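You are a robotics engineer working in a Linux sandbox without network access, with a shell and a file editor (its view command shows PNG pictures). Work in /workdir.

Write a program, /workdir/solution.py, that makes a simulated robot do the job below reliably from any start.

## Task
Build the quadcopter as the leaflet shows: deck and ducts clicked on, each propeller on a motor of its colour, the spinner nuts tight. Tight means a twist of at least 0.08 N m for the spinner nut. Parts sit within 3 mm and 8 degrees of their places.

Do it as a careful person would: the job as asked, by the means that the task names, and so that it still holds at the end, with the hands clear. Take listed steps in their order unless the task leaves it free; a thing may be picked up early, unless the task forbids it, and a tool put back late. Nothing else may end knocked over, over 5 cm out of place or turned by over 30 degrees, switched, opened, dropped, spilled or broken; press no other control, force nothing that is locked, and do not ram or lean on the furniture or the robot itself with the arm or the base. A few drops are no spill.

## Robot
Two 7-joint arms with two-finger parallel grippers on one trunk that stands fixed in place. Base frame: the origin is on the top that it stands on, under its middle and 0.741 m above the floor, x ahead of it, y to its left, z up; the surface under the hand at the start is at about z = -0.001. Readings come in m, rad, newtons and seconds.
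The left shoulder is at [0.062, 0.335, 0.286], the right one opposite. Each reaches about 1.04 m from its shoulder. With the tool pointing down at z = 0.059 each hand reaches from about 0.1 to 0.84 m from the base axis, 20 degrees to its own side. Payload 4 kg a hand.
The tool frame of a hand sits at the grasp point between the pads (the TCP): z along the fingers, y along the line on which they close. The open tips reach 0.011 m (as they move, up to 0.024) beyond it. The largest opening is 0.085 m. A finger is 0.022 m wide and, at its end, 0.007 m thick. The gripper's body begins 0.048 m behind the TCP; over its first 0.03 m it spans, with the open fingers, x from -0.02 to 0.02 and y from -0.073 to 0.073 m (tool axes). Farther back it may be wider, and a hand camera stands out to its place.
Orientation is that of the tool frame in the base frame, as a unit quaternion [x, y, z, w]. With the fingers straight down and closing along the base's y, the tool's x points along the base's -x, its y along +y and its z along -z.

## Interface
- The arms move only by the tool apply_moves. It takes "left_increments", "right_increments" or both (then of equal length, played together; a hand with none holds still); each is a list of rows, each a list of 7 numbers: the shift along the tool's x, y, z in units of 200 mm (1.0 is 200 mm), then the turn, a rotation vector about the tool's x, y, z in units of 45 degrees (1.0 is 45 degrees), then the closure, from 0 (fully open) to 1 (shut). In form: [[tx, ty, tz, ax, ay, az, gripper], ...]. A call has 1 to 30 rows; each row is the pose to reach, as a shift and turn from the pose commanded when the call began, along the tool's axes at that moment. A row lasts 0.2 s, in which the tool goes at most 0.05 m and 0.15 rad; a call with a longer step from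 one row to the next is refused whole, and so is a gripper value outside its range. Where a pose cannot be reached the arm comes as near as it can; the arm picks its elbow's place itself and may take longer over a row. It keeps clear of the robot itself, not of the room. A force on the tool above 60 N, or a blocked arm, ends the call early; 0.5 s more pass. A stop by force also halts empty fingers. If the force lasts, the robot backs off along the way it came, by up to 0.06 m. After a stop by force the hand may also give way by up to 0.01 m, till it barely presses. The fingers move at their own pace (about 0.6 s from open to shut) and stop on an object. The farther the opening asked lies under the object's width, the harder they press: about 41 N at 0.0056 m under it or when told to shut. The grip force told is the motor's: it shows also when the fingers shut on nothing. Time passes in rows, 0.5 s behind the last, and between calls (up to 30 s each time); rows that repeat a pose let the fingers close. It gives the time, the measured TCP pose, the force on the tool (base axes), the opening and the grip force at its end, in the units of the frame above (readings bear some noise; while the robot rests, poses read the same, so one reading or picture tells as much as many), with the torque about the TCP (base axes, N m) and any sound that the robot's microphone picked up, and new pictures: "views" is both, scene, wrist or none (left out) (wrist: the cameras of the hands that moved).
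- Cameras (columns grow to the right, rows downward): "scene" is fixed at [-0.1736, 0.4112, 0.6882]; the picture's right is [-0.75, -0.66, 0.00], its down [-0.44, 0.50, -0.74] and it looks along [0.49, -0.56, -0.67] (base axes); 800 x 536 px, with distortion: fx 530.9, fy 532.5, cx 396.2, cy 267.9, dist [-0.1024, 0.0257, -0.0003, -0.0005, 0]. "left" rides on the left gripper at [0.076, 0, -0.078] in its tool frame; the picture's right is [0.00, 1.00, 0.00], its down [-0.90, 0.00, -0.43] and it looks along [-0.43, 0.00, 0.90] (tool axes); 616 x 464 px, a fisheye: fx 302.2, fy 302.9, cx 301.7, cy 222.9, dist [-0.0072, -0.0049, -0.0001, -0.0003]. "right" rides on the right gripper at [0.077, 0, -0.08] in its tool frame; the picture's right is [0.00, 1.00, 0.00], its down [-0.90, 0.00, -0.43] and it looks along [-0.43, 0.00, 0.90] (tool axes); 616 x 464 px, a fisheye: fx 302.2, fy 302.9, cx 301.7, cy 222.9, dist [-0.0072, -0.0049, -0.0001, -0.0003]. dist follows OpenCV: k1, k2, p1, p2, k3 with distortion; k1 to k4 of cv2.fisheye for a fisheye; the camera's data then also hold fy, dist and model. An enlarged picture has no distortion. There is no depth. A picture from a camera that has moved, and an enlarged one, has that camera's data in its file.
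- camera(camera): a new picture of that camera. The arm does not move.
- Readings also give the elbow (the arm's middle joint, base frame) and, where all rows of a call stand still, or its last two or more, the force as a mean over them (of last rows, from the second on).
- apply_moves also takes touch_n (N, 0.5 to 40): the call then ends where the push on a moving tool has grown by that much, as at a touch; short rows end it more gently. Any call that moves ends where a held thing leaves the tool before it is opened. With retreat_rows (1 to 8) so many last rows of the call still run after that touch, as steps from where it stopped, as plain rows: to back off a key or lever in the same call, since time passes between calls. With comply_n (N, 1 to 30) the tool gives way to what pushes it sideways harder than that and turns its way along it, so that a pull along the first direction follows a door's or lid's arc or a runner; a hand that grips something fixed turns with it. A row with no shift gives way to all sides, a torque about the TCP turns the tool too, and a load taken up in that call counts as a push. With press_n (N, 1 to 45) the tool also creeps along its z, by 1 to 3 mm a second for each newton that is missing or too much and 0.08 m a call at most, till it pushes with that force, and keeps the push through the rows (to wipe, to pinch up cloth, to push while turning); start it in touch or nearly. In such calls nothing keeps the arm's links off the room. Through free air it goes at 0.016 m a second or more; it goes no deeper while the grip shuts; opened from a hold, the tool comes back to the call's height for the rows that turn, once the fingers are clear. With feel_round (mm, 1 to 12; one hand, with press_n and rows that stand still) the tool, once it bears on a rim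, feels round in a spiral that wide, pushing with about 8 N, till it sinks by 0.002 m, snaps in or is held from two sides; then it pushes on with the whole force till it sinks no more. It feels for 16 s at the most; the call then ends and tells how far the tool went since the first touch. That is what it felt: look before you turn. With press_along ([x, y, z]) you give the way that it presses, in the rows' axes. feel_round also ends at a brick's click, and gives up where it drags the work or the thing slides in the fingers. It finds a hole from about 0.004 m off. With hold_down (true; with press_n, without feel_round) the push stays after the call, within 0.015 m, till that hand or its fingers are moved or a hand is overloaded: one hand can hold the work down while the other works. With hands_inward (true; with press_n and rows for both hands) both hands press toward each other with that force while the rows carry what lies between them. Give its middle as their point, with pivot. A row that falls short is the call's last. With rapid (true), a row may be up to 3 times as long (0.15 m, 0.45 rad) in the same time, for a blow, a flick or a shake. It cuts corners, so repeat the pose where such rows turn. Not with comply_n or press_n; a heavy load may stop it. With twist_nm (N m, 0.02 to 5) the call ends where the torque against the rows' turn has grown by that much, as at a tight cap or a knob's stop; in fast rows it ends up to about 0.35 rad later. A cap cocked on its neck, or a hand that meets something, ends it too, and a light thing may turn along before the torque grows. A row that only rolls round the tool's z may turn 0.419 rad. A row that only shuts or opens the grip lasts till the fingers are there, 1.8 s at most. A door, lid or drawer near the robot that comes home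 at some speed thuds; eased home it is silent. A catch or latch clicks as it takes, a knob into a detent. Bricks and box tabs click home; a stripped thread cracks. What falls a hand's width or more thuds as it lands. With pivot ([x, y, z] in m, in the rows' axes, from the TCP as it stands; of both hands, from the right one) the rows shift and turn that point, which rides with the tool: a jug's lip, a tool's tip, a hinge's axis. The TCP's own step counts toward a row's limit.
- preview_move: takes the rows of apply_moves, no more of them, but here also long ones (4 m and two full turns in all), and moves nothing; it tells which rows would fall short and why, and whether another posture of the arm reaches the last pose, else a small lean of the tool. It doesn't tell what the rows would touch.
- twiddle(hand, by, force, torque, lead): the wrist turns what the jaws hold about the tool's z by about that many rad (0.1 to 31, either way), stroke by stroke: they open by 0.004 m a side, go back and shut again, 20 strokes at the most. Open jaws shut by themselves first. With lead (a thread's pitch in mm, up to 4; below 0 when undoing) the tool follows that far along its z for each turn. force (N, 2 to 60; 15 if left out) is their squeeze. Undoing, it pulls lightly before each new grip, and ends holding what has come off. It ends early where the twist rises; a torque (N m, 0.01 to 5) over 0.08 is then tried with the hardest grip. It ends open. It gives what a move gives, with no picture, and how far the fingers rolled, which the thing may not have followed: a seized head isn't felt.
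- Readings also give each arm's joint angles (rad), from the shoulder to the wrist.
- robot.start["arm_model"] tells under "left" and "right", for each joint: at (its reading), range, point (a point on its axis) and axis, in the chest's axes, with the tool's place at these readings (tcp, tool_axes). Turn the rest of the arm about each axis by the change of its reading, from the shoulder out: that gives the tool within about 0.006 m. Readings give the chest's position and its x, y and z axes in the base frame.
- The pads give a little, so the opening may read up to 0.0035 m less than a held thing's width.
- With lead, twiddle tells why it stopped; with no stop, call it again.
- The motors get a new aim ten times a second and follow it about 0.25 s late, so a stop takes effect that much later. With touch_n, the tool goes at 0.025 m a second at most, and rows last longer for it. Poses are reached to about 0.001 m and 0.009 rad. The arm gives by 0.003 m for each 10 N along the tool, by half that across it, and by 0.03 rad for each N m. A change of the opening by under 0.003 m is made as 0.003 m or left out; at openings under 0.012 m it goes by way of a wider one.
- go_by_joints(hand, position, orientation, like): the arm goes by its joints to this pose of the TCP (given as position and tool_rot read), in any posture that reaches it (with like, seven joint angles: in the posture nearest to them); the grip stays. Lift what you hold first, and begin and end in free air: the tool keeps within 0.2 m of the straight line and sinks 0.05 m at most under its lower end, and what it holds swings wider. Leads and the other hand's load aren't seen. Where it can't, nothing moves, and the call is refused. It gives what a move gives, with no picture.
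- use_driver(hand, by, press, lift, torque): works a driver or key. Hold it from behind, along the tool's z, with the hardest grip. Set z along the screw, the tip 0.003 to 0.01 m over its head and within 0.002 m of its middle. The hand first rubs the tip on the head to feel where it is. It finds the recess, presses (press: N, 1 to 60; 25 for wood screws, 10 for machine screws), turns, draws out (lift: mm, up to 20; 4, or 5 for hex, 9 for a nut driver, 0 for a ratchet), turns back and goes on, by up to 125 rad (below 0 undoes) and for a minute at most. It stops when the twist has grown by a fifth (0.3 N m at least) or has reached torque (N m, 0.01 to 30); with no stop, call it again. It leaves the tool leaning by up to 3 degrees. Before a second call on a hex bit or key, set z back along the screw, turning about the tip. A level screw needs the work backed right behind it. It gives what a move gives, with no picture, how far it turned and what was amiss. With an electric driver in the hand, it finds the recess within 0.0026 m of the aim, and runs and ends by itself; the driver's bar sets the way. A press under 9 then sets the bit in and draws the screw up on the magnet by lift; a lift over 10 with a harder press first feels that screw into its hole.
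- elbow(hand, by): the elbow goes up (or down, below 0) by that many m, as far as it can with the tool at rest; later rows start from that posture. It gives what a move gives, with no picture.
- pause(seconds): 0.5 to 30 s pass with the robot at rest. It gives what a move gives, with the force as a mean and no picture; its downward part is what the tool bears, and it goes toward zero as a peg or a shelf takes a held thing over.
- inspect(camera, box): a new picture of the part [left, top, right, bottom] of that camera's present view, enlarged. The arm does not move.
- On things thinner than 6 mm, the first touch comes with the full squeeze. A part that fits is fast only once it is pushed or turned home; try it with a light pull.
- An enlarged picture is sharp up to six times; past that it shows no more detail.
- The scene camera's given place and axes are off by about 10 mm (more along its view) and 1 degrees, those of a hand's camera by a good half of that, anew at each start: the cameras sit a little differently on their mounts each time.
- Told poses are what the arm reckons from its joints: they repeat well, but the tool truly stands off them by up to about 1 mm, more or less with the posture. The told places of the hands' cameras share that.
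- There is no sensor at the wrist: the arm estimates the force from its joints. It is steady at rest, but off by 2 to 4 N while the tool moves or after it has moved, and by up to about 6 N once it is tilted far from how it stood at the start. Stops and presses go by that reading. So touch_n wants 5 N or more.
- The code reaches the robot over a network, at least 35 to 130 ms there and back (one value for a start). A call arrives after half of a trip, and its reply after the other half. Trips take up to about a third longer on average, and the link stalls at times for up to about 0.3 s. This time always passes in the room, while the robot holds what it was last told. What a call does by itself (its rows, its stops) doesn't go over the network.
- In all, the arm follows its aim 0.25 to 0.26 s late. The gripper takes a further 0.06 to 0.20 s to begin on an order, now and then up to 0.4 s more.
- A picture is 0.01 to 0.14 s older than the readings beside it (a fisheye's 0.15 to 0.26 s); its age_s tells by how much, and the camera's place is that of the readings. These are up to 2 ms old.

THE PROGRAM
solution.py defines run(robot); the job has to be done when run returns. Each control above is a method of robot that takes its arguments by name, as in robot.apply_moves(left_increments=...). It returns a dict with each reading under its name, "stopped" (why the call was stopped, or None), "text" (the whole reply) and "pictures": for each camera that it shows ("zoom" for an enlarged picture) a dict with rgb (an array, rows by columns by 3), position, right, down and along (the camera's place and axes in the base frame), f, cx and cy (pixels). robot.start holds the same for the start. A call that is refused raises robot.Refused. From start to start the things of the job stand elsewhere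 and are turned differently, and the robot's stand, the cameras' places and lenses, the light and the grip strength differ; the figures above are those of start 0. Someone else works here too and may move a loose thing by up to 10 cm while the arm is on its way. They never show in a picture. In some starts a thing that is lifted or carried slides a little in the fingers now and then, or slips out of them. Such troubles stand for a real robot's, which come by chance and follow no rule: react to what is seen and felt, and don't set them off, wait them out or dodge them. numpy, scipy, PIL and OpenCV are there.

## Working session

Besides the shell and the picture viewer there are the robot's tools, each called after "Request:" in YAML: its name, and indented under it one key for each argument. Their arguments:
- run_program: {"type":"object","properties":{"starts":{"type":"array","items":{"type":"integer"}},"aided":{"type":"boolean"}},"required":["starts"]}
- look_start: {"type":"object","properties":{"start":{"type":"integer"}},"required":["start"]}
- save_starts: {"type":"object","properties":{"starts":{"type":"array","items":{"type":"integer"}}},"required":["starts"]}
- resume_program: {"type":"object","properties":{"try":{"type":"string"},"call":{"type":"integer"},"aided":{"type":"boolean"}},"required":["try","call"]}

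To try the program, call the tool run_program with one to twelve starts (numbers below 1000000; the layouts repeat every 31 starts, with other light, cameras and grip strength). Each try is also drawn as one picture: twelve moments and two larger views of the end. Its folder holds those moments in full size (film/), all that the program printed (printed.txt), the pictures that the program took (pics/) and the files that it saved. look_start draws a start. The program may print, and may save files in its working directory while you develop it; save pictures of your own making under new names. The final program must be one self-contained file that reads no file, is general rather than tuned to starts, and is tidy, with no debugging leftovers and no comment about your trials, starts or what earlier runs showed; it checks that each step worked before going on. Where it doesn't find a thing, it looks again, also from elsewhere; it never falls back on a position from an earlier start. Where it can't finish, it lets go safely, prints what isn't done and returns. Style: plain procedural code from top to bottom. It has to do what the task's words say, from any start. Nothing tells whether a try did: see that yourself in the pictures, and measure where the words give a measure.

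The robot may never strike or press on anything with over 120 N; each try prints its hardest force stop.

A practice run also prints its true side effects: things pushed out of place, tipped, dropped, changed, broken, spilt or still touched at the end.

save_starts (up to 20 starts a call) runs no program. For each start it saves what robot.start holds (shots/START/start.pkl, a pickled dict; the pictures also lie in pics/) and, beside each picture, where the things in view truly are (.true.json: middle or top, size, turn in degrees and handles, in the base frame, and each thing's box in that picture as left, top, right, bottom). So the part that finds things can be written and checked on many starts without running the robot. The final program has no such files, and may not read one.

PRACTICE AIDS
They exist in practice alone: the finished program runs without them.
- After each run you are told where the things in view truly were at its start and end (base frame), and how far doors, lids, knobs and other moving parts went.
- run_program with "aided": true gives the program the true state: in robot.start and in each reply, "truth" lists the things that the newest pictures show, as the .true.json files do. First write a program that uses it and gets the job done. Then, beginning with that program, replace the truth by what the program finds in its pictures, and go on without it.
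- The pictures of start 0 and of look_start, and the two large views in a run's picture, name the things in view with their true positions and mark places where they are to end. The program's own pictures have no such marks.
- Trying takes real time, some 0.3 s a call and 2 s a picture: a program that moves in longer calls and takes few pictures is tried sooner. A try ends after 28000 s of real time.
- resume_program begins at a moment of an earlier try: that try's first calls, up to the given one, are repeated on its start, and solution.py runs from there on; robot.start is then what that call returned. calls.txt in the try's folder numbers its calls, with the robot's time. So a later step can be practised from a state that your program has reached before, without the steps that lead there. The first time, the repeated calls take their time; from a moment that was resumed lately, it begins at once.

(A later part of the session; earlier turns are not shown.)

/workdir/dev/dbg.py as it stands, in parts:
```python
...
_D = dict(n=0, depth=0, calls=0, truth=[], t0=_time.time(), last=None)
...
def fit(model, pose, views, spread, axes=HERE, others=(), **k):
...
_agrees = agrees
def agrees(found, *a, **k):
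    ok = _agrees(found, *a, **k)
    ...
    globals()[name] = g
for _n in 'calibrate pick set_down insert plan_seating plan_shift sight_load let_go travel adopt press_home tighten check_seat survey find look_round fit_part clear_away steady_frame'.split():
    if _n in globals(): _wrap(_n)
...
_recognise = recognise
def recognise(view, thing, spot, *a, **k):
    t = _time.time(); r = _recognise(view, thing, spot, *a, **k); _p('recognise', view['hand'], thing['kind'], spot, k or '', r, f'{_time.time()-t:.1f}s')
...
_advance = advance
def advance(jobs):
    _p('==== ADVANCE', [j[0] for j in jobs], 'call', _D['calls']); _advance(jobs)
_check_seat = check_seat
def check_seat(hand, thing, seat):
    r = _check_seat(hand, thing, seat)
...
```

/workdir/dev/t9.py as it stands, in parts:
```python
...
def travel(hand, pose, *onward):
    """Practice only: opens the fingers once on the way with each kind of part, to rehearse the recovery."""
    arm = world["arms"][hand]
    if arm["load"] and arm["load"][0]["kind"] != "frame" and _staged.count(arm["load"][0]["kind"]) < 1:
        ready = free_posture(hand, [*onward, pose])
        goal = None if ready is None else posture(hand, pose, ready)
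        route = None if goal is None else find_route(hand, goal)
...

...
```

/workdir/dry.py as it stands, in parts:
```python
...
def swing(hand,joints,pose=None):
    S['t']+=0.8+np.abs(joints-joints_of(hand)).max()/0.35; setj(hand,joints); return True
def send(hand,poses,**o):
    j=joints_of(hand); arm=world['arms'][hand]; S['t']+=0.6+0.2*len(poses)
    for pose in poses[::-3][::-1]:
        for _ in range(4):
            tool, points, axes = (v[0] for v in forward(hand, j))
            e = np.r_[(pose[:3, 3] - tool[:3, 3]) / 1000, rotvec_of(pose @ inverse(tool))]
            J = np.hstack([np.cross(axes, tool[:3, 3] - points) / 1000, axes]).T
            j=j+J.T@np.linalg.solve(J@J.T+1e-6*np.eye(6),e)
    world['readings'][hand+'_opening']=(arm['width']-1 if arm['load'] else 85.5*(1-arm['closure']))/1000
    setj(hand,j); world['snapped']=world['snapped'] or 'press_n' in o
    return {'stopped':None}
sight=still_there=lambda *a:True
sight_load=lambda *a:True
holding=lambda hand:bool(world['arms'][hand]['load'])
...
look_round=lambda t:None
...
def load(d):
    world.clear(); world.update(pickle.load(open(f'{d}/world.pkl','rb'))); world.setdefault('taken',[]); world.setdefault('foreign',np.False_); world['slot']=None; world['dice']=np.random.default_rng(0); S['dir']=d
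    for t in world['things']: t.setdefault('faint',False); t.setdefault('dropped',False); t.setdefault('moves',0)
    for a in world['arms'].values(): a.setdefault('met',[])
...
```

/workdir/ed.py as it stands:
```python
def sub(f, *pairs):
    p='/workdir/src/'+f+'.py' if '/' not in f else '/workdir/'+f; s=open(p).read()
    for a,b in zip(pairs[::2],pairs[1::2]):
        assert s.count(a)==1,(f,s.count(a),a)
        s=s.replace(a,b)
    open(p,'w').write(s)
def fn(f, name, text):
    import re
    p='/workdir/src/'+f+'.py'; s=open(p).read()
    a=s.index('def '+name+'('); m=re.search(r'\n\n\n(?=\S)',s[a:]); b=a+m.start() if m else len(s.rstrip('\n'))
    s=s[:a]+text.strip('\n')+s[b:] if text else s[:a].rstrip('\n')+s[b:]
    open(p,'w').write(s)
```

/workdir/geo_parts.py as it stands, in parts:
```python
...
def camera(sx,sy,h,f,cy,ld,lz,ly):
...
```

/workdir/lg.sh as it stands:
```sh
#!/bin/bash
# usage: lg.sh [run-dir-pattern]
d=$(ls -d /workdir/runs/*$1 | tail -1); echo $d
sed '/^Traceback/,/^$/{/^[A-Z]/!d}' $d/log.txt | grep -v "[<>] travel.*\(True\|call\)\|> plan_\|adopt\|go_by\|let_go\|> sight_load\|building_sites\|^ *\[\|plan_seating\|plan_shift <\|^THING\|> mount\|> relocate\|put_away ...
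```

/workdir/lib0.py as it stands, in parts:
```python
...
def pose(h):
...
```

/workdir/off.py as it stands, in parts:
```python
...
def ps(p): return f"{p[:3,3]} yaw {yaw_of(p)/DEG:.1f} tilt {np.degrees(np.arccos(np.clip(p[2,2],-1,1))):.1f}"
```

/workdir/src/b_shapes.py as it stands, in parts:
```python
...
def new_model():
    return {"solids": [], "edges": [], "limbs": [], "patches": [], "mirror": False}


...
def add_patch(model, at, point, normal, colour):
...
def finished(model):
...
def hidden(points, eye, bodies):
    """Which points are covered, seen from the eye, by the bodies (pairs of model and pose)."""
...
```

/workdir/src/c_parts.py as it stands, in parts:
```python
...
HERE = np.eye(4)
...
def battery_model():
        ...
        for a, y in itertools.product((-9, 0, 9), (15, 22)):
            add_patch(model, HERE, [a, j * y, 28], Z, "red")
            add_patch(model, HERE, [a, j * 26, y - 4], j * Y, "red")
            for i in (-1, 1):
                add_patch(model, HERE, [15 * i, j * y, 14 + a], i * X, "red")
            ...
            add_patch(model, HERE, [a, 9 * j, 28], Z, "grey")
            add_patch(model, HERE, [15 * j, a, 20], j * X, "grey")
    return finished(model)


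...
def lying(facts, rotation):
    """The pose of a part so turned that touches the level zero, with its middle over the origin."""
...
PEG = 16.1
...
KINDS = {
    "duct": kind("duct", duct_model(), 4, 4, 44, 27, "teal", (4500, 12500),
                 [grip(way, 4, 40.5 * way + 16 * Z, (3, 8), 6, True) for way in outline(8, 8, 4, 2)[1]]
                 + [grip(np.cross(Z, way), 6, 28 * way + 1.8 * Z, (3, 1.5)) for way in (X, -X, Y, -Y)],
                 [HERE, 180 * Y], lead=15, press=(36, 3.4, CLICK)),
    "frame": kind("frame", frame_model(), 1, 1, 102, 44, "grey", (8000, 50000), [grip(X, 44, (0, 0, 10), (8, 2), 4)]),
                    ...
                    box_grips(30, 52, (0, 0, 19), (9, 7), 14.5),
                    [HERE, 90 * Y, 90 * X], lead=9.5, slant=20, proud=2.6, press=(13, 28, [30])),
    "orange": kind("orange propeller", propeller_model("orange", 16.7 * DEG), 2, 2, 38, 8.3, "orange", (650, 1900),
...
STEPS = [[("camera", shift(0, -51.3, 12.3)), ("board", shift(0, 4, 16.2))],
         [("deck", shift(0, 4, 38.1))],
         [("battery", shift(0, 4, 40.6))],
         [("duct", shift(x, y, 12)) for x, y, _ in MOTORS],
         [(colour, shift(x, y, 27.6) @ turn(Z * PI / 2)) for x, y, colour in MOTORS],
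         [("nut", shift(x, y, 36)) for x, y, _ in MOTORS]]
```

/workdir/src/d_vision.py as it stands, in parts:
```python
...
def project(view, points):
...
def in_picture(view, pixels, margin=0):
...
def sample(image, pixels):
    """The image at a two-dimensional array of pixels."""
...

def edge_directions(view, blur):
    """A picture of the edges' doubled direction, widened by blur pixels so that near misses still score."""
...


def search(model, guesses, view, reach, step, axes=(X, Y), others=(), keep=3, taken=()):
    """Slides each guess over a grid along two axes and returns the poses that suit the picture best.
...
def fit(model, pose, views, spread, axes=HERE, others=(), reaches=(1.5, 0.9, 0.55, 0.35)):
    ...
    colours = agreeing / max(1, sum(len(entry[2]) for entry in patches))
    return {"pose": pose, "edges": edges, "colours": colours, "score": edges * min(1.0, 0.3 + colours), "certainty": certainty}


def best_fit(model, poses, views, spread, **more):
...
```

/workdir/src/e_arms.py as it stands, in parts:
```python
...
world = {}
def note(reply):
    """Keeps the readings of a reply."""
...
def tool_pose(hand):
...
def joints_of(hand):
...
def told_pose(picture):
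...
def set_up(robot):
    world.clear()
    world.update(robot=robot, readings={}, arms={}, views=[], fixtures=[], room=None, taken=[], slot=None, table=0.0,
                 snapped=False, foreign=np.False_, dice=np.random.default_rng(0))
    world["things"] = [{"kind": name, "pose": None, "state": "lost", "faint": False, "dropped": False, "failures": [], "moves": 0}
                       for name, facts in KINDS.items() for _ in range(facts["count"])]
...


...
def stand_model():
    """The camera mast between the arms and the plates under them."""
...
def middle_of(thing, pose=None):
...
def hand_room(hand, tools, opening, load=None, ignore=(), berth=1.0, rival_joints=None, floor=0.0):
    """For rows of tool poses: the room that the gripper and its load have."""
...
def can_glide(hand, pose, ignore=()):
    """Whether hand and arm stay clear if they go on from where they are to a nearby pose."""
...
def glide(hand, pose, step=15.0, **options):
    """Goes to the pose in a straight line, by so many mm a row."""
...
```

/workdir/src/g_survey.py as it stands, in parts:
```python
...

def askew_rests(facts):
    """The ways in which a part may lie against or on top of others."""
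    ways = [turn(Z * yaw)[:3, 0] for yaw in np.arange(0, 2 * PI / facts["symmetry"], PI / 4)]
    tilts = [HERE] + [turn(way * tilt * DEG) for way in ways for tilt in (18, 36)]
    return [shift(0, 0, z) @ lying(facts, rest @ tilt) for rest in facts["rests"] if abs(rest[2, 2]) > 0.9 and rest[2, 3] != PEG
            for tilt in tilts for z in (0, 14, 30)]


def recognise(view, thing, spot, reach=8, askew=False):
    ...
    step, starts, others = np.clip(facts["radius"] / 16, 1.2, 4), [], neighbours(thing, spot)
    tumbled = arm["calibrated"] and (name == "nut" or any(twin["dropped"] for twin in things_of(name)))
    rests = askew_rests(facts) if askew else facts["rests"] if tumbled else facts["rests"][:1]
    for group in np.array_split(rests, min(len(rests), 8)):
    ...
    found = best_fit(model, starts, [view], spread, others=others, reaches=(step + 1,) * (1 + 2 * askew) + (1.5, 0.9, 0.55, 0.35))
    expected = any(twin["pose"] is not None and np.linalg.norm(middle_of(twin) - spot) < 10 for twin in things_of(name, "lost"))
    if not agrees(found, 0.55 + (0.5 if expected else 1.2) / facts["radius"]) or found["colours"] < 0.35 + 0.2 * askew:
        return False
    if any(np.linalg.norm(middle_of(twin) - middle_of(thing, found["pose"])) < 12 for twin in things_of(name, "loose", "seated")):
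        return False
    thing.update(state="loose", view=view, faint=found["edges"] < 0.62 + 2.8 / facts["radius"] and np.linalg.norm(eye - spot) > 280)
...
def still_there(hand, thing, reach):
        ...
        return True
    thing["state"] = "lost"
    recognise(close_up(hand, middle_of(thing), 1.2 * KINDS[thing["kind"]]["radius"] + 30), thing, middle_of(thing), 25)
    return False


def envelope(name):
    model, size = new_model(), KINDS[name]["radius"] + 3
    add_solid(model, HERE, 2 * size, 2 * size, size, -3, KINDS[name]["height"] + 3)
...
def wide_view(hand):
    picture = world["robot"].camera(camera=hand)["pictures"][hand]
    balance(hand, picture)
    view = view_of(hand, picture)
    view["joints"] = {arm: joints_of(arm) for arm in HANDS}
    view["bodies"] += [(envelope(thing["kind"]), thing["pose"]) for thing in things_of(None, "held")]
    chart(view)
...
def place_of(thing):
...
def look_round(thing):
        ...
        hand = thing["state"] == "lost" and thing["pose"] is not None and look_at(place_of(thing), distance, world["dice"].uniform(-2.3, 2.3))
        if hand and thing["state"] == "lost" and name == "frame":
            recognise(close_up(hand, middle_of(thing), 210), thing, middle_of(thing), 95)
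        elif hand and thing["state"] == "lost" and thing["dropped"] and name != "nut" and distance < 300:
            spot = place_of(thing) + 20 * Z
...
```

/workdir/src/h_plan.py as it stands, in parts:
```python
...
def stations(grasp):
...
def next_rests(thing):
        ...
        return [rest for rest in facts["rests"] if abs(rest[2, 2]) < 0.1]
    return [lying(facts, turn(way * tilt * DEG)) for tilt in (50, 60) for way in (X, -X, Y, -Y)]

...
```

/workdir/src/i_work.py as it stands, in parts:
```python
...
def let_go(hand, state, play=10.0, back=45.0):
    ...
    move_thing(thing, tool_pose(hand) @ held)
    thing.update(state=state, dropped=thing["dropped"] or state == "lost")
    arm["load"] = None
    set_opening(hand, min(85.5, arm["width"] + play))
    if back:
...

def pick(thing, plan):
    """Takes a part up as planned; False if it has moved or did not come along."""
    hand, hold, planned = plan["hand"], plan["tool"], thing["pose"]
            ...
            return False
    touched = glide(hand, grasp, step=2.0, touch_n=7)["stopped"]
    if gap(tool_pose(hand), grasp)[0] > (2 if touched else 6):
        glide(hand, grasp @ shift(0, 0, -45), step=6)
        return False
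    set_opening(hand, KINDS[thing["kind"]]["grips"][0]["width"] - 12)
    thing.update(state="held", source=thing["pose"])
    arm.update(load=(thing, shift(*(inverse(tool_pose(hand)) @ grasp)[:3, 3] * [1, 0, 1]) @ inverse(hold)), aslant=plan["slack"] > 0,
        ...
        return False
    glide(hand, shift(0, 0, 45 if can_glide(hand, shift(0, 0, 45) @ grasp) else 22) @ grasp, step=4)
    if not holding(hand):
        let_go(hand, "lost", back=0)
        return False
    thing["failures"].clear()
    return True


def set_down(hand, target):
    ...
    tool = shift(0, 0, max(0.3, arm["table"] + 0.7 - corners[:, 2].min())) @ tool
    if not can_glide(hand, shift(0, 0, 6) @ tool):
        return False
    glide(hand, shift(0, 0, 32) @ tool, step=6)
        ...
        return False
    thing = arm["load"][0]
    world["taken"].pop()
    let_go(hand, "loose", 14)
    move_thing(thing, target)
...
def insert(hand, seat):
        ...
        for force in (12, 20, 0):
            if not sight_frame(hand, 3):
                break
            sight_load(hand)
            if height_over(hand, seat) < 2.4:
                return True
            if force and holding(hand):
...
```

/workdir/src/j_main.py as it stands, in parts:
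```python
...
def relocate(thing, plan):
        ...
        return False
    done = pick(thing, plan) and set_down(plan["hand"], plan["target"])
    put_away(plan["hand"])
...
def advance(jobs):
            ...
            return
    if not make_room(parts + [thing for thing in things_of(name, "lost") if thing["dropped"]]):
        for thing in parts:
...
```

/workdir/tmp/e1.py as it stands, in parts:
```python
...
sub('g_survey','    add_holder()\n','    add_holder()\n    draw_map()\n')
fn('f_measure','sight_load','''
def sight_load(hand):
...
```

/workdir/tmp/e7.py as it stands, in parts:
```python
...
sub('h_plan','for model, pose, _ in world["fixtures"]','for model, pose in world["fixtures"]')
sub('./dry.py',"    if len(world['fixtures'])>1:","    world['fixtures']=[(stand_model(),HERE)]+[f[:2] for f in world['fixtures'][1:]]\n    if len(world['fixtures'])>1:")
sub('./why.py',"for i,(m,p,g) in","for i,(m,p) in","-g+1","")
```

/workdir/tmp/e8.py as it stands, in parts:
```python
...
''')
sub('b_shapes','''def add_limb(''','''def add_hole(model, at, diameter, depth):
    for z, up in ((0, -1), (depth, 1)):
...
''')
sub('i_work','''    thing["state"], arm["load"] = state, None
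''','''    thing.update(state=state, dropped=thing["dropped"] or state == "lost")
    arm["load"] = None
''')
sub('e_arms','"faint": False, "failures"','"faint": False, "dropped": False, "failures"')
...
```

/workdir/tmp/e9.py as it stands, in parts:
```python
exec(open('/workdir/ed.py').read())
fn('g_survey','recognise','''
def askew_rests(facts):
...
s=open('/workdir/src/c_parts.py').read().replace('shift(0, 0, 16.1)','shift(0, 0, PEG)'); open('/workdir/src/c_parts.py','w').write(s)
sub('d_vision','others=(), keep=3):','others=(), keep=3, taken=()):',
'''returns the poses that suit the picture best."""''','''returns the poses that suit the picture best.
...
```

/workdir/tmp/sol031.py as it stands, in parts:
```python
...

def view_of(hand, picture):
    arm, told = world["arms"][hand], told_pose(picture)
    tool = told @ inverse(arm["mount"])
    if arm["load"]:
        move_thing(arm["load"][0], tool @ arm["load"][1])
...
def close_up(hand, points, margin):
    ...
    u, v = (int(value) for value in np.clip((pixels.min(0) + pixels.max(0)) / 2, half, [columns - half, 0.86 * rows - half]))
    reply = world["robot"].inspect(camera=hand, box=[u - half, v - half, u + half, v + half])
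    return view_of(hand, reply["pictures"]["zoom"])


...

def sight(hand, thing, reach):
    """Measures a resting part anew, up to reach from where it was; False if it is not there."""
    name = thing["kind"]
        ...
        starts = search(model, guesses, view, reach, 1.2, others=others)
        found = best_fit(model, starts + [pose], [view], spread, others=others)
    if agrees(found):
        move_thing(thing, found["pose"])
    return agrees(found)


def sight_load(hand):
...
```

View /workdir/tmp/m.png

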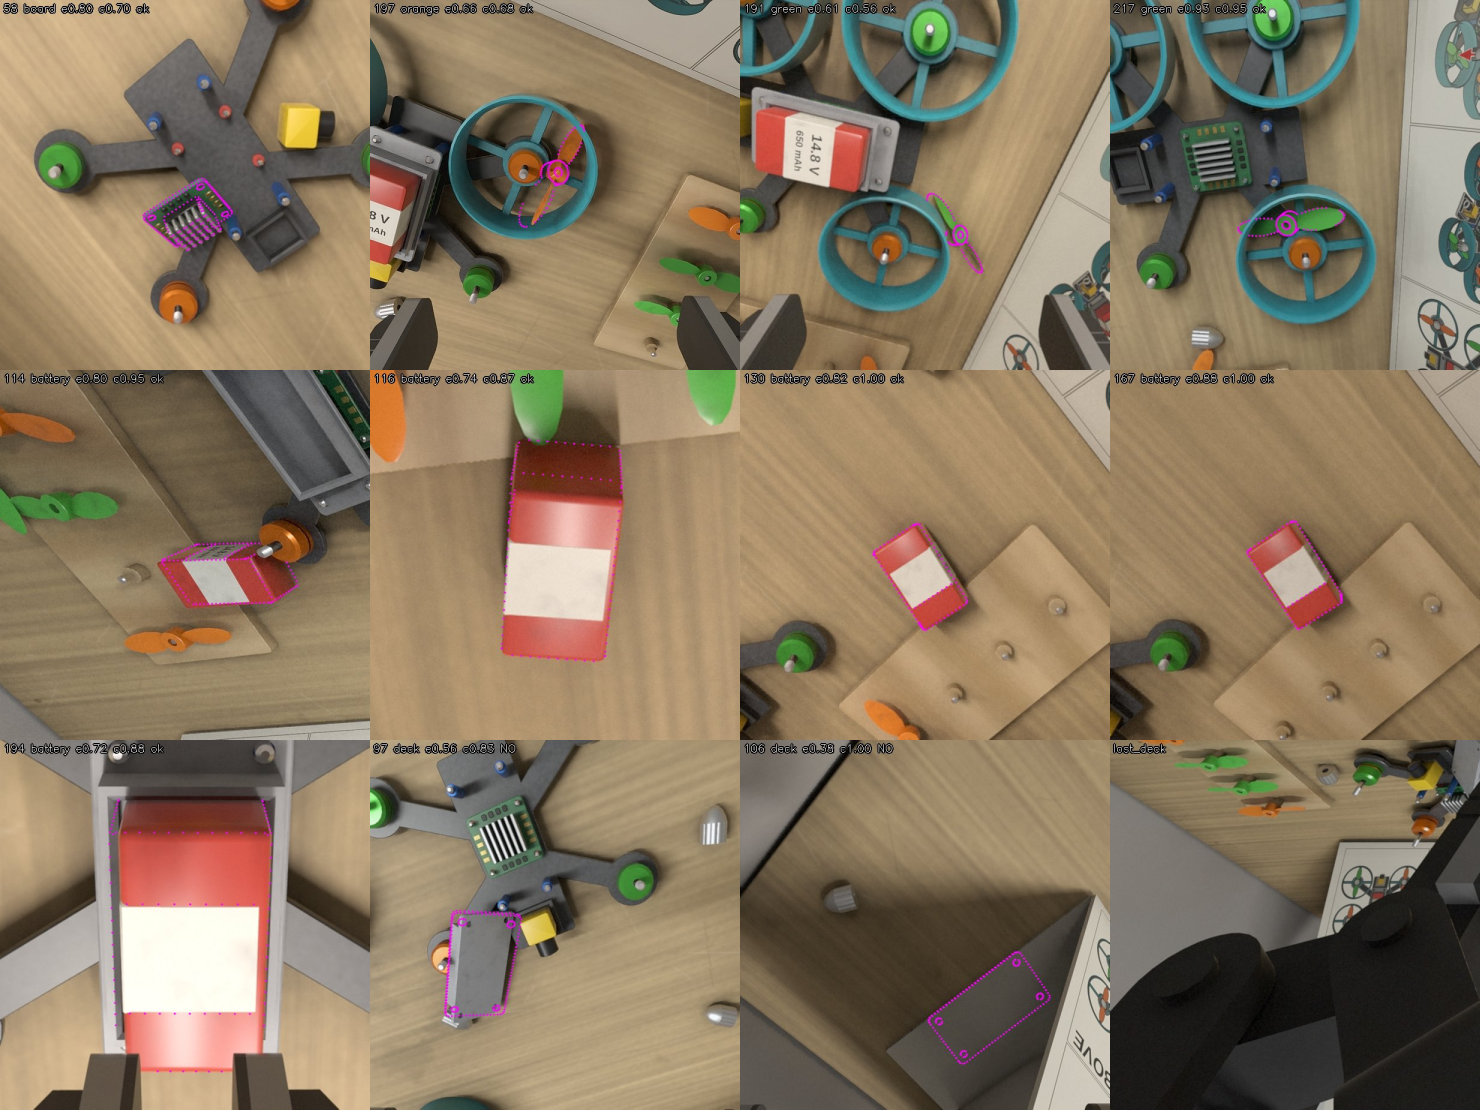

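```bash
cd /workdir
python3 - <<'E'
import json,glob,numpy as np
d='runs/032_start32/'
L=[l.split() for l in open(d+'calls.txt') if l[0].isdigit()]
pics=[l for l in L if l[-1] in('inspect','camera')]
k=[i for i,l in enumerate(pics) if l[0]=='276'][0]
fs=sorted(glob.glob(d+'pics/*.json'),key=lambda f:int(f.split('/')[-1].split('_')[0]))[3:]
for i in range(k-3,k+2):
    j=json.load(open(fs[i])); print(pics[i],fs[i][-14:],np.round(j['position'],4),j.get('age_s'),list(j) if i==k else '')
E
grep -A3 "touch_n': 12" runs/031_start4[3-9]/log.txt | grep -B2 "fit .* deck" | grep -v "^--" | cut -d- -f2- | sed 's/  */ /g' | cut -c1-150 | head -18
```

```text
['270', '540.1', 's', 'inspect'] /308_zoom.json [ 0.389  -0.1881  0.1867] 0.191 
['272', '542.3', 's', 'inspect'] /310_zoom.json [ 0.3891 -0.189   0.1526] 0.208 
['273', '542.5', 's', 'inspect'] /311_zoom.json [ 0.3892 -0.1891  0.1527] 0.185 
['276', '546.2', 's', 'inspect'] /314_zoom.json [ 0.3892 -0.1886  0.1422] 0.179 ['position', 'right', 'down', 'along', 'f', 'cx', 'cy', 'age_s']
['279', '552.3', 's', 'camera'] /317_left.json [ 0.3045 -0.1719  0.3157] 0.203 
 fit 87 frame+ e0.85 c0.97 ok [ 380.57 -200.22 -7.63] yaw -97.7 tilt 0.1 moved [0.15 0.17 0.03]
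 > sight_load right [call 193 t 370.4]
 fit 88 deck e0.91 c1.00 ok [ 384.78 -200.56 31.85] yaw 82.4 tilt 0.1 moved [ 0.02 -0. 0.02]
 fit 84 frame+ e0.85 c0.87 ok [376.55 15.22 -6.37] yaw -91.1 tilt 0.0 moved [ 0.39 -0.26 0.28]
 > sight_load left [call 182 t 338.8]
 fit 85 deck e0.89 c0.99 ok [380.66 14.81 33.13] yaw -91.2 tilt 0.1 moved [0. 0. 0.]
 fit 94 frame+ e0.77 c0.98 ok [ 240.15 -119.25 -7.65] yaw 166.8 tilt 0.2 moved [ 0.08 0.3 -0.15]
 > sight_load right [call 229 t 448.4]
 fit 95 deck e0.88 c1.00 ok [ 239.38 -122.88 31.7 ] yaw 166.8 tilt 0.2 moved [0. 0. 0.01]
 fit 107 frame+ e0.85 c0.86 ok [ 300.26 -299.97 -4.95] yaw -103.6 tilt 0.1 moved [-0.08 -0.08 0.02]
 > sight_load left [call 275 t 530.8]
 fit 108 deck e0.91 c1.00 ok [ 304.16 -301.33 34.49] yaw -103.5 tilt 0.2 moved [ 0.02 -0.01 0.02]
 fit 85 frame+ e0.79 c0.97 ok [410.15 -84.3 -5. ] yaw 26.8 tilt 0.1 moved [-0.14 -0.08 0.29]
 > sight_load left [call 173 t 324.7]
 fit 86 deck e0.86 c1.00 ok [408.93 -80.72 38.2 ] yaw 26.8 tilt 0.1 moved [-0.01 -0.01 0.04]
```

```bash
cd /workdir && python3 - <<'E'
exec(open('ed.py').read())
sub('f_measure','''def view_of(hand, picture):
    arm, told = world["arms"][hand], told_pose(picture)
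    tool = told @ inverse(arm["mount"])
''','''def new_view(hand, box=None):
    """A picture from the hand's camera, or of a box in its view. Pictures come late, so the hand must not have stirred."""
    arm, robot, tool = world["arms"][hand], world["robot"], tool_pose(hand)
    for _ in range(4):
        reply = note(robot.camera(camera=hand) if box is None else robot.inspect(camera=hand, box=box))
        picture = reply["pictures"][hand if box is None else "zoom"]
        told = told_pose(picture)
        before, tool = tool, told @ inverse(arm["mount"])
        if gap(before, tool)[0] < 0.8:
            break
        note(robot.pause(seconds=0.5))
''','''    reply = world["robot"].inspect(camera=hand, box=[u - half, v - half, u + half, v + half])
    return view_of(hand, reply["pictures"]["zoom"])
''','''    return new_view(hand, [u - half, v - half, u + half, v + half])
''','''def sight(hand, thing, reach):
''','''def loosened(name, found, view, others):
    """The fit as it is, or a clearly better one close by in which the part lies on or against something."""
    model, dice, best = KINDS[name]["model"], world["dice"], found
    for _ in range(25 if 0.35 < found["score"] < 0.85 else 0):
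        ray = unit(best["pose"][:3, 3] - view["pose"][:3, 3])
        start = shift(*dice.normal(0, 7) * ray + dice.normal(0, 1, 3)) @ turned(name, best["pose"], dice.normal(0, 0.12, 3))
        trial = fit(model, start, [view], (8, 8, 8, 12, 12, 8), others=others, reaches=(3, 2, 1.5, 0.9, 0.55, 0.35))
        sunk = apply(trial["pose"], model["edges"][:, :3])[:, 2].min() < world["arms"][view["hand"]]["table"] - 2.5
        if trial["score"] > max(best["score"], found["score"] + 0.08, 0.7) and not sunk:
            best = trial
    return best


def sight(hand, thing, reach):
''','''        found = best_fit(model, starts + [pose], [view], spread, others=others)
    if agrees(found):
        move_thing(thing, found["pose"])
''','''        found = best_fit(model, starts + [pose], [view], spread, others=others)
    if has_fallen(name, middle_of(thing)):
        found = loosened(name, found, view, others)
    if agrees(found):
        move_thing(thing, found["pose"])
''','''def agrees(''','''def has_fallen(name, spot):
    """Whether a part of this kind has slipped from a hand near enough to have come to a spot."""
    return any(fallen == name and np.linalg.norm((place - spot)[:2]) < (2000 if name == "nut" else 250) for fallen, place in world["falls"])


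def agrees(''')
sub('g_survey','''    picture = world["robot"].camera(camera=hand)["pictures"][hand]
    balance(hand, picture)
    view = view_of(hand, picture)
    view["joints"] = {arm: joints_of(arm) for arm in HANDS}
''','''    view = new_view(hand)
    balance(hand, view)
    view.update(cast=world["arms"][hand]["cast"], joints={arm: joints_of(arm) for arm in HANDS})
''','''    tumbled = arm["calibrated"] and (name == "nut" or any(twin["dropped"] for twin in things_of(name)))
''','''    tumbled = arm["calibrated"] and (name == "nut" or has_fallen(name, spot))
''','''    expected = any(''','''    if has_fallen(name, spot):
        found = loosened(name, found, view, others)
    expected = any(''','''    if not agrees(found, 0.55 + (0.5 if expected else 1.2) / facts["radius"]) or found["colours"] < 0.35 + 0.2 * askew:
''','''    if not agrees(found, 0.55 + 0.1 * askew + (0.5 if expected else 1.2) / facts["radius"]) or found["colours"] < 0.35 + 0.2 * askew:
''','''thing["dropped"] and name != "nut" and distance < 300''','''has_fallen(name, place_of(thing)) and distance < 300''')
fn('g_survey','askew_rests','''def askew_rests(facts):
    """The ways in which a part may lie against or on top of others."""
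    rests = [rest for rest in facts["rests"] if rest[2, 3] != PEG]
    ways = [turn(Z * yaw)[:3, 0] for yaw in np.arange(0, 2 * PI / facts["symmetry"], PI / 4)]
    rests += [rest @ turn(way * tilt * DEG) for rest in rests if abs(rest[2, 2]) > 0.9 for way in ways for tilt in (18, 36)]
    return [shift(0, 0, z) @ lying(facts, rest) for rest in rests for z in (0, 14, 30)]
''')
sub('e_arms','''taken=[], slot=None, table=0.0,
                 snapped''','''taken=[], falls=[], slot=None,
                 table=0.0, snapped''',''' "dropped": False,''','')
sub('i_work','''    thing.update(state=state, dropped=thing["dropped"] or state == "lost")
    arm["load"] = None
''','''    thing["state"], arm["load"] = state, None
    if state == "lost" and thing["kind"] != "frame":
        world["falls"].append((thing["kind"], middle_of(thing)))
''','''    if not can_glide(hand, shift(0, 0, 6) @ tool):
''','''    if not can_glide(hand, shift(0, 0, 6) @ tool, [thing]):
''','''    arm = world["arms"][hand]
    target = shift(0, 0, arm["table"] - world["table"]) @ target
    tool = target @ inverse(arm["load"][1])
''','''    arm = world["arms"][hand]
    thing, target = arm["load"][0], shift(0, 0, arm["table"] - world["table"]) @ target
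    tool = target @ inverse(arm["load"][1])
''','''    thing = arm["load"][0]
    world["taken"].pop()
''','''    world["taken"].pop()
''','''    touched = glide(hand, grasp, step=2.0, touch_n=7)["stopped"]
    if gap(tool_pose(hand), grasp)[0] > (2 if touched else 6):
''','''    touched = glide(hand, grasp, step=2.0, touch_n=7)["stopped"]
    if not touched and gap(tool_pose(hand), grasp)[0] > 2:
        # The robot holds back from its own base; the hand can still go down the rest of the way.
        touched = glide(hand, shift(*(tool_pose(hand) - grasp)[:2, 3]) @ grasp, step=1.0, touch_n=7)["stopped"]
    if gap(tool_pose(hand), grasp)[0] > (2 if touched else 8):
''','''    glide(hand, shift(0, 0, 45 if can_glide(hand, shift(0, 0, 45) @ grasp) else 22) @ grasp, step=4)
    if not holding(hand):
        let_go(hand, "lost", back=0)
        return False
    thing["failures"].clear()
    return True
''','''    return True


def lift(hand):
    """Takes the gripped part up; False if it did not come along."""
    thing, grasp = world["arms"][hand]["load"][0], world["arms"][hand]["aim"]
    glide(hand, shift(0, 0, 45 if can_glide(hand, shift(0, 0, 45) @ grasp, [thing]) else 22) @ grasp, step=4)
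    if not holding(hand):
        let_go(hand, "lost", back=0)
        return False
    thing["failures"].clear()
    return True
''','''def pick(thing, plan):
    """Takes a part up as planned; False if it has moved or did not come along."""''','''def take_hold(thing, plan):
    """Grips a part as planned; False if it has moved or the fingers do not get round it."""''',
'''            if not sight_frame(hand, 3):
                break
            sight_load(hand)
            if height_over(hand, seat) < 2.4:
''','''            if not (sight_frame(hand, 3) or world["snapped"]):
                break
            sight_load(hand)
            if world["snapped"] or height_over(hand, seat) < 2.4:
''')
sub('j_main','''pick(thing, plan) and set_down''','''take_hold(thing, plan) and lift(plan["hand"]) and set_down''','''if thing["dropped"]]''','''if thing["pose"] is not None and has_fallen(name, place_of(thing))]''')
fn('j_main','mount','''def seat_under(thing, seat):
    """The seat, turned as the part is, if the part already lies in it and only has to be made fast; else None."""
    facts, here = KINDS[thing["kind"]], inverse(things_of("frame")[0]["pose"]) @ thing["pose"]
    seats = [seat @ turn(Z * 2 * PI * k / facts["symmetry"]) for k in range(facts["symmetry"])]
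    inside = np.linalg.norm((here - seat)[:2, 3]) < 1.5 and (here - seat)[2, 3] < 2 * facts["proud"] + 2 and here[2, 2] > 0.995
    return min(seats, key=lambda other: gap(other, here)[1]) if inside else None


def mount(thing, plan):
    """Picks a part up, sets it into its seat and makes it fast."""
    hand, frame = plan["hand"], things_of("frame")[0]
    if not take_hold(thing, plan):
        return False
    seat, world["snapped"] = seat_under(thing, plan["target"]), False
    for _ in range(3 if seat is None and lift(hand) else 0):
        if holding(hand) and insert(hand, shift(0, 0, KINDS[thing["kind"]]["proud"]) @ plan["target"]):
            seat = plan["target"]
            break
        if holding(hand):
            look_round(frame)
    if seat is not None and make_fast(hand, thing, seat):
        thing.update(state="seated", on_frame=seat, pose=frame["pose"] @ seat)
    put_away(hand)
    return thing["state"] == "seated"
''')
sub('h_plan','''    return [lying(facts, turn(way * tilt * DEG)) for tilt in (50, 60) for way in (X, -X, Y, -Y)]''','''    return [shift(0, 0, z) @ lying(facts, turn(way * 58 * DEG)) for z in (12, 24) for way in (X, -X, Y, -Y)]''')
sub('./dev/dbg.py',"calibrate pick set_down","calibrate take_hold lift set_down")
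sub('./dry.py'," t.setdefault('dropped',False);","","world['slot']=None;","world['slot']=None; world['falls']=[];")
E
grep -n "pick\b" lg.sh brief.py stats.py drops.py why.py | cut -c1-150; grep -n '"snapped"' src/*.py | cut -c1-170
```

```text
brief.py:8:        m=re.match(r'> pick <(\w+) \w+ \[ *(\S+) +(\S+).*?tilt (\S+)> <plan (\w).*? w(\d+).*?tilt (\d+).*call (\d+)',s)
brief.py:10:        elif s.startswith('< pick False'): out.append('!pick')
why.py:17:            W=ways_to_pick(t,fr['pose']@seat if seating else shift(0,0,world['table']),seating); print(' ways',seating,[(w['hand'][0],round(
src/e_arms.py:16:    world["snapped"] |= any("snap" in line or "click" in line for line in heard)
src/i_work.py:156:    top, world["snapped"] = tool_pose(hand)[2, 3], False
src/i_work.py:160:            if not (sight_frame(hand, 3) or world["snapped"]):
src/i_work.py:163:            if world["snapped"] or height_over(hand, seat) < 2.4:
src/i_work.py:187:                if not world["snapped"]:
src/j_main.py:78:    fast = tighten(hand) if name == "nut" else world["snapped"] or not KINDS[name]["press"]
src/j_main.py:90:            hand, fast = press_home(name, seat), world["snapped"] or KINDS[name]["press"][2] is not CLICK
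src/j_main.py:109:    seat, world["snapped"] = seat_under(thing, plan["target"]), False
```

```bash
cd /workdir && python3 - <<'E'
exec(open('ed.py').read())
sub('b_shapes','''"patches": [], "mirror": False}''','''"patches": [], "label": None, "mirror": False}''')
sub('c_parts','''            add_patch(model, HERE, [15 * j, a, 20], j * X, "grey")
    return finished(model)''','''            add_patch(model, HERE, [15 * j, a, 20], j * X, "grey")
            add_patch(model, HERE, [a, 6 * j, 0], -Z, "grey")
    return finished({**model, "label": np.mgrid[-11:11.1:0.5, -8:8.1:1, 28:29].reshape(3, -1).T})''',
'''            add_patch(model, HERE, [a, j * y, 28], Z, "red")
''','''            add_patch(model, HERE, [a, j * y, 28], Z, "red")
            add_patch(model, HERE, [a, j * y, 0], -Z, "red")
''','''[HERE, 90 * Y, 90 * X], lead=9.5''','''[HERE, 90 * Y, 180 * Y, 90 * X], lead=9.5''')
sub('d_vision','''def edge_directions(''','''def label_seen(model, pose, view, others):
    """1 if the place of a part's label is in view and shows print, -1 if it is blank, and 0 if it is out of sight."""
    if model["label"] is None:
        return 0
    eye, points = view["pose"][:3, 3], apply(pose, model["label"])
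    seen = in_picture(view, project(view, points)) & ~hidden(points, eye, [*others, *view["bodies"]])
    if unit(eye - points.mean(0)) @ pose[:3, 2] < 0.3 or seen.mean() < 0.8:
        return 0
    ink, paper = np.percentile(sample(view["rgb"], project(view, points[seen])[None]).max(2), (8, 70))
    return 1 if ink < 0.8 * paper else -1


def edge_directions(''','''    return {"pose": pose, "edges": edges, "colours": colours, "score": edges * min(1.0, 0.3 + colours), "certainty": certainty}''',
'''    label = label_seen(model, pose, views[0], others)
    return {"pose": pose, "edges": edges * (label >= 0), "colours": colours, "certainty": certainty,
            "score": (edges * min(1.0, 0.3 + colours) + 0.15 * label) * (label >= 0)}''')
sub('j_main','''def check_seat(hand''','''def distance_over(thing, place):
    """A part's distance from a pose with which it is lined up; None if it is not."""
    distance, angle = gap(thing["pose"], place)
    if KINDS[thing["kind"]]["symmetry"] > 4:
        angle = angle_between(thing["pose"][:3, 2], Z)
    return distance if np.linalg.norm((thing["pose"] - place)[:2, 3]) < 2.5 and angle < 6 * DEG else None


def check_seat(hand''','''        thing["state"] = "lost"
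    distance, angle = gap(thing["pose"], place)
    aside = np.linalg.norm((thing["pose"] - place)[:2, 3])
    if KINDS[thing["kind"]]["symmetry"] > 4:
        angle = angle_between(thing["pose"][:3, 2], Z)
    return distance if thing["state"] != "lost" and aside < 2.5 and angle < 6 * DEG else None
''','''        thing["state"] = "lost"
        return None
    return distance_over(thing, place)
''','''seat_under(thing, plan["target"]), False''','''seat_under(thing, plan["target"]), thing["snapped"]''','''    put_away(hand)
    return thing["state"] == "seated"''','''    thing["snapped"] = world["snapped"]
    put_away(hand)
    return thing["state"] == "seated"''')
fn('j_main','seat_under','''def seat_under(thing, seat):
    """The seat, turned as the part is, if the part already lies in it and only has to be made fast; else None."""
    facts, frame = KINDS[thing["kind"]], things_of("frame")[0]
    for k in range(facts["symmetry"]):
        target = seat @ turn(Z * 2 * PI * k / facts["symmetry"])
        distance = distance_over(thing, frame["pose"] @ target)
        if distance is not None and distance < 2 * facts["proud"] + 2:
            return target
    return None
''')
sub('e_arms','''"faint": False,''','''"faint": False, "snapped": False,''')
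sub('g_survey','''        if hand and thing["state"] == "lost" and name == "frame":
            recognise(close_up(hand, middle_of(thing), 210), thing, middle_of(thing), 95)
        elif hand and thing["state"] == "lost" and has_fallen''','''        if not hand or thing["state"] != "lost":
            continue
        if name == "frame":
            recognise(close_up(hand, middle_of(thing), 210), thing, middle_of(thing), 95)
        elif not is_taken(name, middle_of(thing)) and thing["pose"][2, 3] > world["table"] + 9 and sight(hand, thing, 3):
            thing["state"] = "loose"
        elif has_fallen''','''    if any(np.linalg.norm(middle_of(twin) - middle_of(thing, found["pose"])) < 12 for twin in things_of(name, "loose", "seated")):
''','''    if is_taken(name, middle_of(thing, found["pose"])):
''','''def recognise(''','''def is_taken(name, place):
    return any(np.linalg.norm(middle_of(twin) - place) < 12 for twin in things_of(name, "loose", "seated"))


def recognise(''')
sub('./brief.py',"> pick <","> take_hold <","< pick False","< take_hold False")
E
cat > getview.py <<'E'
exec(open('/workdir/off.py').read())
import re,os
_T={}
def thumbs(d):
    if d not in _T:
        c=f'{d}/thumbs.pkl'
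        if not os.path.exists(c):
            fs=sorted(glob.glob(d+'/pics/*_zoom.png')); pickle.dump((fs,np.array([cv2.resize(255*(cv2.imread(f,cv2.IMREAD_REDUCED_COLOR_4)/255.)**.7,(24,24),interpolation=cv2.INTER_AREA)[2:].ravel() for f in fs],np.float32)),open(c,'wb'))
        _T[d]=pickle.load(open(c,'rb'))
    return _T[d]
def load_world(d):
    world.clear(); world.update(pickle.load(open(d+'/world.pkl','rb'))); world['falls']=[]; world['dice']=np.random.default_rng(0); world['fixtures'][0]=(stand_model(),HERE)
def views_of(d,n):
    fs,T=thumbs(d); t=cv2.resize(cv2.imread(f'{d}/f{n:03d}.jpg'),(24,24),interpolation=cv2.INTER_AREA)[2:].ravel(); f=fs[np.abs(T-t).mean(1).argmin()]
    j=json.load(open(f[:-3]+'json')); j['rgb']=cv2.imread(f)[:,:,::-1].copy(); told=told_pose(j)
    return [{**j,'hand':h,'told':told,'pose':told@e,'tool':told@inverse(a['mount']),'cast':a['cast'],'bodies':[]} for h,a in world['arms'].items() for e in (a['error'],HERE)]
E
cat > tmp/lab.py <<'E'
exec(open('/workdir/getview.py').read())
m=KINDS['battery']['model']
for d in sys.argv[1:]:
    load_world(d); out=[]
    for l in open(d+'/log.txt'):
        g=re.search(r'fit (\d+) battery e(\S+) c\S+ ok \[(.*?)\] yaw (\S+) tilt (\S+)',l)
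        if g and float(g[5])<4:
            p=shift(*map(float,g[3].split()))@turn(Z*float(g[4])*DEG)
            r,v=max(((fit({**m,'label':None},p,[v],(.3,.3,.3,1,1,1),reaches=(.5,.35)),v) for v in views_of(d,int(g[1]))),key=lambda e:e[0]['edges'])
            P=apply(r['pose'],m['label']); i,pa=np.percentile(sample(v['rgb'],project(v,P)[None]).max(2),(8,70)); out.append('%.2f'%(i/pa))
    print(d[-11:],*out)
E
python3 tmp/lab.py runs/031_start{95,36,68,38,43,46,47,48,49,51,73} runs/032_start{50,31,36,40,44,46}
```

```text
031_start95 0.21 0.22 0.21 0.19 0.45 0.44 0.44 0.38 0.36
031_start36 0.43 0.42 0.26 0.17 0.27 0.26 0.24 0.22 0.28
031_start68 0.32 0.32 0.24 0.20 0.22 0.23 0.29 0.25 0.44 0.44 0.43 0.35 0.35
031_start38 0.58 0.58 0.43 0.42 0.25 0.26 0.24 0.23 0.27
031_start43 0.35 0.35 0.36 0.37 0.19 0.20 0.21 0.21 0.22
031_start46 0.29 0.30 0.18 0.17 0.23 0.23 0.24 0.22 0.24
031_start47 0.39 0.38 0.17 0.14 0.14 0.15 0.13 0.15 0.17
031_start48 0.48 0.46 0.23 0.15 0.25 0.24 0.25 0.24 0.28
031_start49 0.40 0.40 0.28 0.27 0.32 0.33 0.33 0.33 0.26 0.35
031_start51 0.24 0.24 0.17 0.11 0.19 0.17 0.12 0.23 0.17 0.11 0.33 0.33 0.32 0.28 0.31
031_start73 0.33 0.33 0.37 0.29 0.30 0.34 0.32 0.31 0.29
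032_start50 0.53 0.53 0.29 0.19 0.96 0.74 0.72 0.70 0.71 0.70 0.73 0.72 0.77 1.00 0.99 1.00
032_start31 0.25 0.26 0.14 0.14 0.22 0.14 0.12 0.13 0.46 0.45 0.45 0.38 0.36
032_start36 0.42 0.42 0.26 0.19 0.28 0.30 0.28 0.26 0.29
032_start40 0.32 0.36 0.26 0.18 0.61 0.62 0.62 0.88 0.91
032_start44 0.25 0.26 0.27 0.28 0.27 0.25 0.34 0.38 0.15 0.14 0.15 0.18 0.21
032_start46 0.30 0.30 0.18 0.15 0.18 0.22 0.20 0.22 0.18 0.19 0.19 0.19 0.22
```

```bash
cd /workdir && python3 - <<'E'
exec(open('ed.py').read())
sub('c_parts','np.mgrid[-11:11.1:0.5, -8:8.1:1, 28:29].reshape(3, -1).T','np.mgrid[-11:11.1:0.5, -8:8.1:0.5, 28:29].T[0]')
fn('d_vision','label_seen','''def label_seen(model, pose, view, others):
    """1 if the place of a part's label is in view and shows print, -1 if it is blank, and 0 if it is out of sight."""
    if model["label"] is None:
        return 0
    eye, points = view["pose"][:3, 3], apply(pose, model["label"])
    seen = in_picture(view, project(view, points)).ravel() & ~hidden(points.reshape(-1, 3), eye, [*others, *view["bodies"]])
    if unit(eye - points.mean((0, 1))) @ pose[:3, 2] < 0.3 or seen.mean() < 0.8:
        return 0
    light = sample(view["rgb"], project(view, points)).max(2) + 4.0
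    return 1 if np.percentile((light / ndimage.grey_closing(light, 7)).ravel()[seen], 10) < 0.8 else -1
''')
sub('./tmp/lab.py',"i,pa=np.percentile(sample(v['rgb'],project(v,P)[None]).max(2),(8,70)); out.append('%.2f'%(i/pa))","L=sample(v['rgb'],project(v,P)).max(2)+4.; out.append('%.2f'%np.percentile(L/ndimage.grey_closing(L,7),10))")
E
python3 tmp/lab.py runs/031_start{38,48,49} runs/032_start{50,40,34,35,39,32} runs/026_start{31,35,37,41,42,45}
```

```text
031_start38 0.62 0.62 0.50 0.47 0.33 0.34 0.32 0.33 0.35
031_start48 0.51 0.51 0.34 0.28 0.34 0.36 0.36 0.30 0.32
031_start49 0.43 0.42 0.33 0.31 0.39 0.38 0.37 0.38 0.30 0.41
032_start50 0.58 0.58 0.39 0.28 0.97 0.97 0.97 0.97 0.97 0.97 0.97 0.97 0.96 1.00 0.99 1.00
032_start40 0.38 0.39 0.32 0.26 0.94 0.95 0.95 0.97 0.97
032_start34 0.27 0.29 0.24 0.21 0.19
032_start35 0.29 0.31 0.26 0.29 0.22 0.28 0.34 0.38 0.24 0.24 0.24 0.20 0.22
032_start39 0.36 0.35
032_start32 0.26 0.26
026_start31 0.32 0.32 0.20 0.17 0.19 0.19 0.19 0.16
026_start35 0.30 0.30 0.26 0.28 0.24 0.24 0.24 0.20
026_start37 0.41 0.42 0.27 0.23 0.27 0.27 0.32 0.27 0.46 0.46 0.46 0.36
026_start41 0.52 0.53 0.25 0.21 0.27 0.27 0.26 0.23
026_start42 0.45 0.46 0.30 0.26 0.26 0.26 0.26 0.24
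026_start45 0.46 0.44 0.48 0.46 0.35 0.37 0.36 0.34
```

```bash
cd /workdir && python3 - <<'E'
exec(open('ed.py').read())
sub('./dev/dbg.py',"'call', _D['calls']); _advance(jobs)","""'call', _D['calls'])
    if world['falls']: _pickle.dump(dict(things=[{k: v for k, v in t.items() if k != 'view'} for t in world['things']], jobs=jobs, **{k: world.get(k) for k in 'readings falls taken site slot'.split()}), open(f"state{_D['calls']}.pkl", 'wb'))
    _advance(jobs)""")
sub('./dry.py',"t.setdefault('faint',False);","t.setdefault('faint',False); t.setdefault('snapped',False);")
E
cat > tmp/c1.py <<'E'
exec(open('/workdir/getview.py').read())
def case(d,n,name,spot,frame,hand,seated=(),askew=True,reach=50):
    load_world('runs/'+d); fr=things_of('frame')[0]; fr['pose']=shift(*frame[:3])@turn(Z*frame[3]*DEG); world['site']=fr['pose']
    for s,k in seated:
        nm,seat=STEPS[s][k]; things_of(nm,'loose')[0].update(state='seated',on_frame=seat,pose=fr['pose']@seat)
    t=things_of(name,'loose')[0]; t['state']='lost'; spot=np.array(spot,float); world['falls']=[(name,spot)]
    v=[v for v in views_of('runs/'+d,n) if v['hand']==hand][0]
    global agrees
    def agrees(f,least=.52,_a=A): print('   e%.2f c%.2f'%(f['edges'],f['colours']),ps(f['pose'])); return _a(f,least)
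    t0=time.time(); r=recognise(v,t,spot,reach,askew); print(d,name,r,'%.0fs'%(time.time()-t0))
    if r:
        for rest in next_rests(t):
            H=holds(t,t['pose'],shift(0,0,world['table'])@rest,False); W=ways_to_pick(t,shift(0,0,world['table'])@rest,False)
            print('    holds',len(H),'ways',len(W),'best room',[round(max(hand_room(h,[stations(t['pose']@x['tool'])[0]],x['width']+x['slack']+8,ignore=[t])[0] for x in H),1) for h in HANDS] if H else '')
    return t
A=agrees
if __name__=='__main__':
  case('032_start50',58,'board',(277,-199,14.6),(303.1,-189.1,-5.7,14.7),'left')
  case('032_start46',75,'board',(328.5,-124.7,.7),(376.5,15.7,-5.2,-91.3),'left',askew=False,reach=8)
  case('032_start39',97,'deck',(324,-12,17),(389,10,-3,-75),'left',[(0,0),(0,1)])
  case('032_start34',114,'battery',(458,-128,6),(367,-30,-8,-70),'right',askew=False,reach=25)
  case('032_start50',116,'battery',(465,-226,9),(292,-192,-5.7,11),'right',askew=False,reach=8)
  case('032_start50',130,'battery',(465,-226,14),(292,-192,-5.7,11),'right')
E
grep -A1 "fit 97 " runs/032_start39/log.txt | tail -1;grep -A3 "fit 114 " runs/032_start34/log.txt | tail -3|cut -c1-100; grep -A1 "fit 116 \|fit 130 " runs/032_start50/log.txt | grep recog;  python3 tmp/c1.py
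```

```text
    recognise left deck [323.55 -11.41  16.78] {'askew': True} False 167.6s
      recognise right battery [ 466.01 -135.72    5.18]  True 8.0s
    < look_at right  (14.6s)
  < sweep None  (106.2s)
      recognise right battery [ 465.04 -221.99    8.35]  True 2.6s
    recognise right battery [ 465.61 -225.09   14.58] {'askew': True} True 77.2s
   e0.80 c0.71 [ 276.88 -205.9    16.1 ] yaw 10.9 tilt 38.2
032_start50 board True 67s
    holds 18 ways 0 best room [np.float64(-3.7), np.float64(-3.7)]
   e0.78 c1.00 [ 329.87 -124.72    7.71] yaw -160.5 tilt 180.0
032_start46 board True 3s
    holds 0 ways 0 best room 
    holds 0 ways 0 best room 
    holds 0 ways 0 best room 
    holds 0 ways 0 best room 
    holds 0 ways 0 best room 
    holds 0 ways 0 best room 
    holds 0 ways 0 best room 
    holds 0 ways 0 best room 
   e0.56 c0.88 [316.24  39.48  34.86] yaw -104.9 tilt 155.6
032_start39 deck False 37s
   e0.79 c1.00 [ 444.84 -131.5     6.22] yaw 19.5 tilt 90.0
032_start34 battery True 5s
    holds 6 ways 0 best room [np.float64(-3.7), np.float64(-3.7)]
   e0.91 c0.85 [ 451.85 -226.62   12.83] yaw -80.2 tilt 88.0
032_start50 battery True 4s
    holds 7 ways 0 best room [np.float64(0.5), np.float64(0.5)]
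   e0.85 c1.00 [ 448.99 -226.66   13.63] yaw -77.6 tilt 88.6
032_start50 battery True 63s
    holds 6 ways 0 best room [np.float64(-4.4), np.float64(-4.4)]
```

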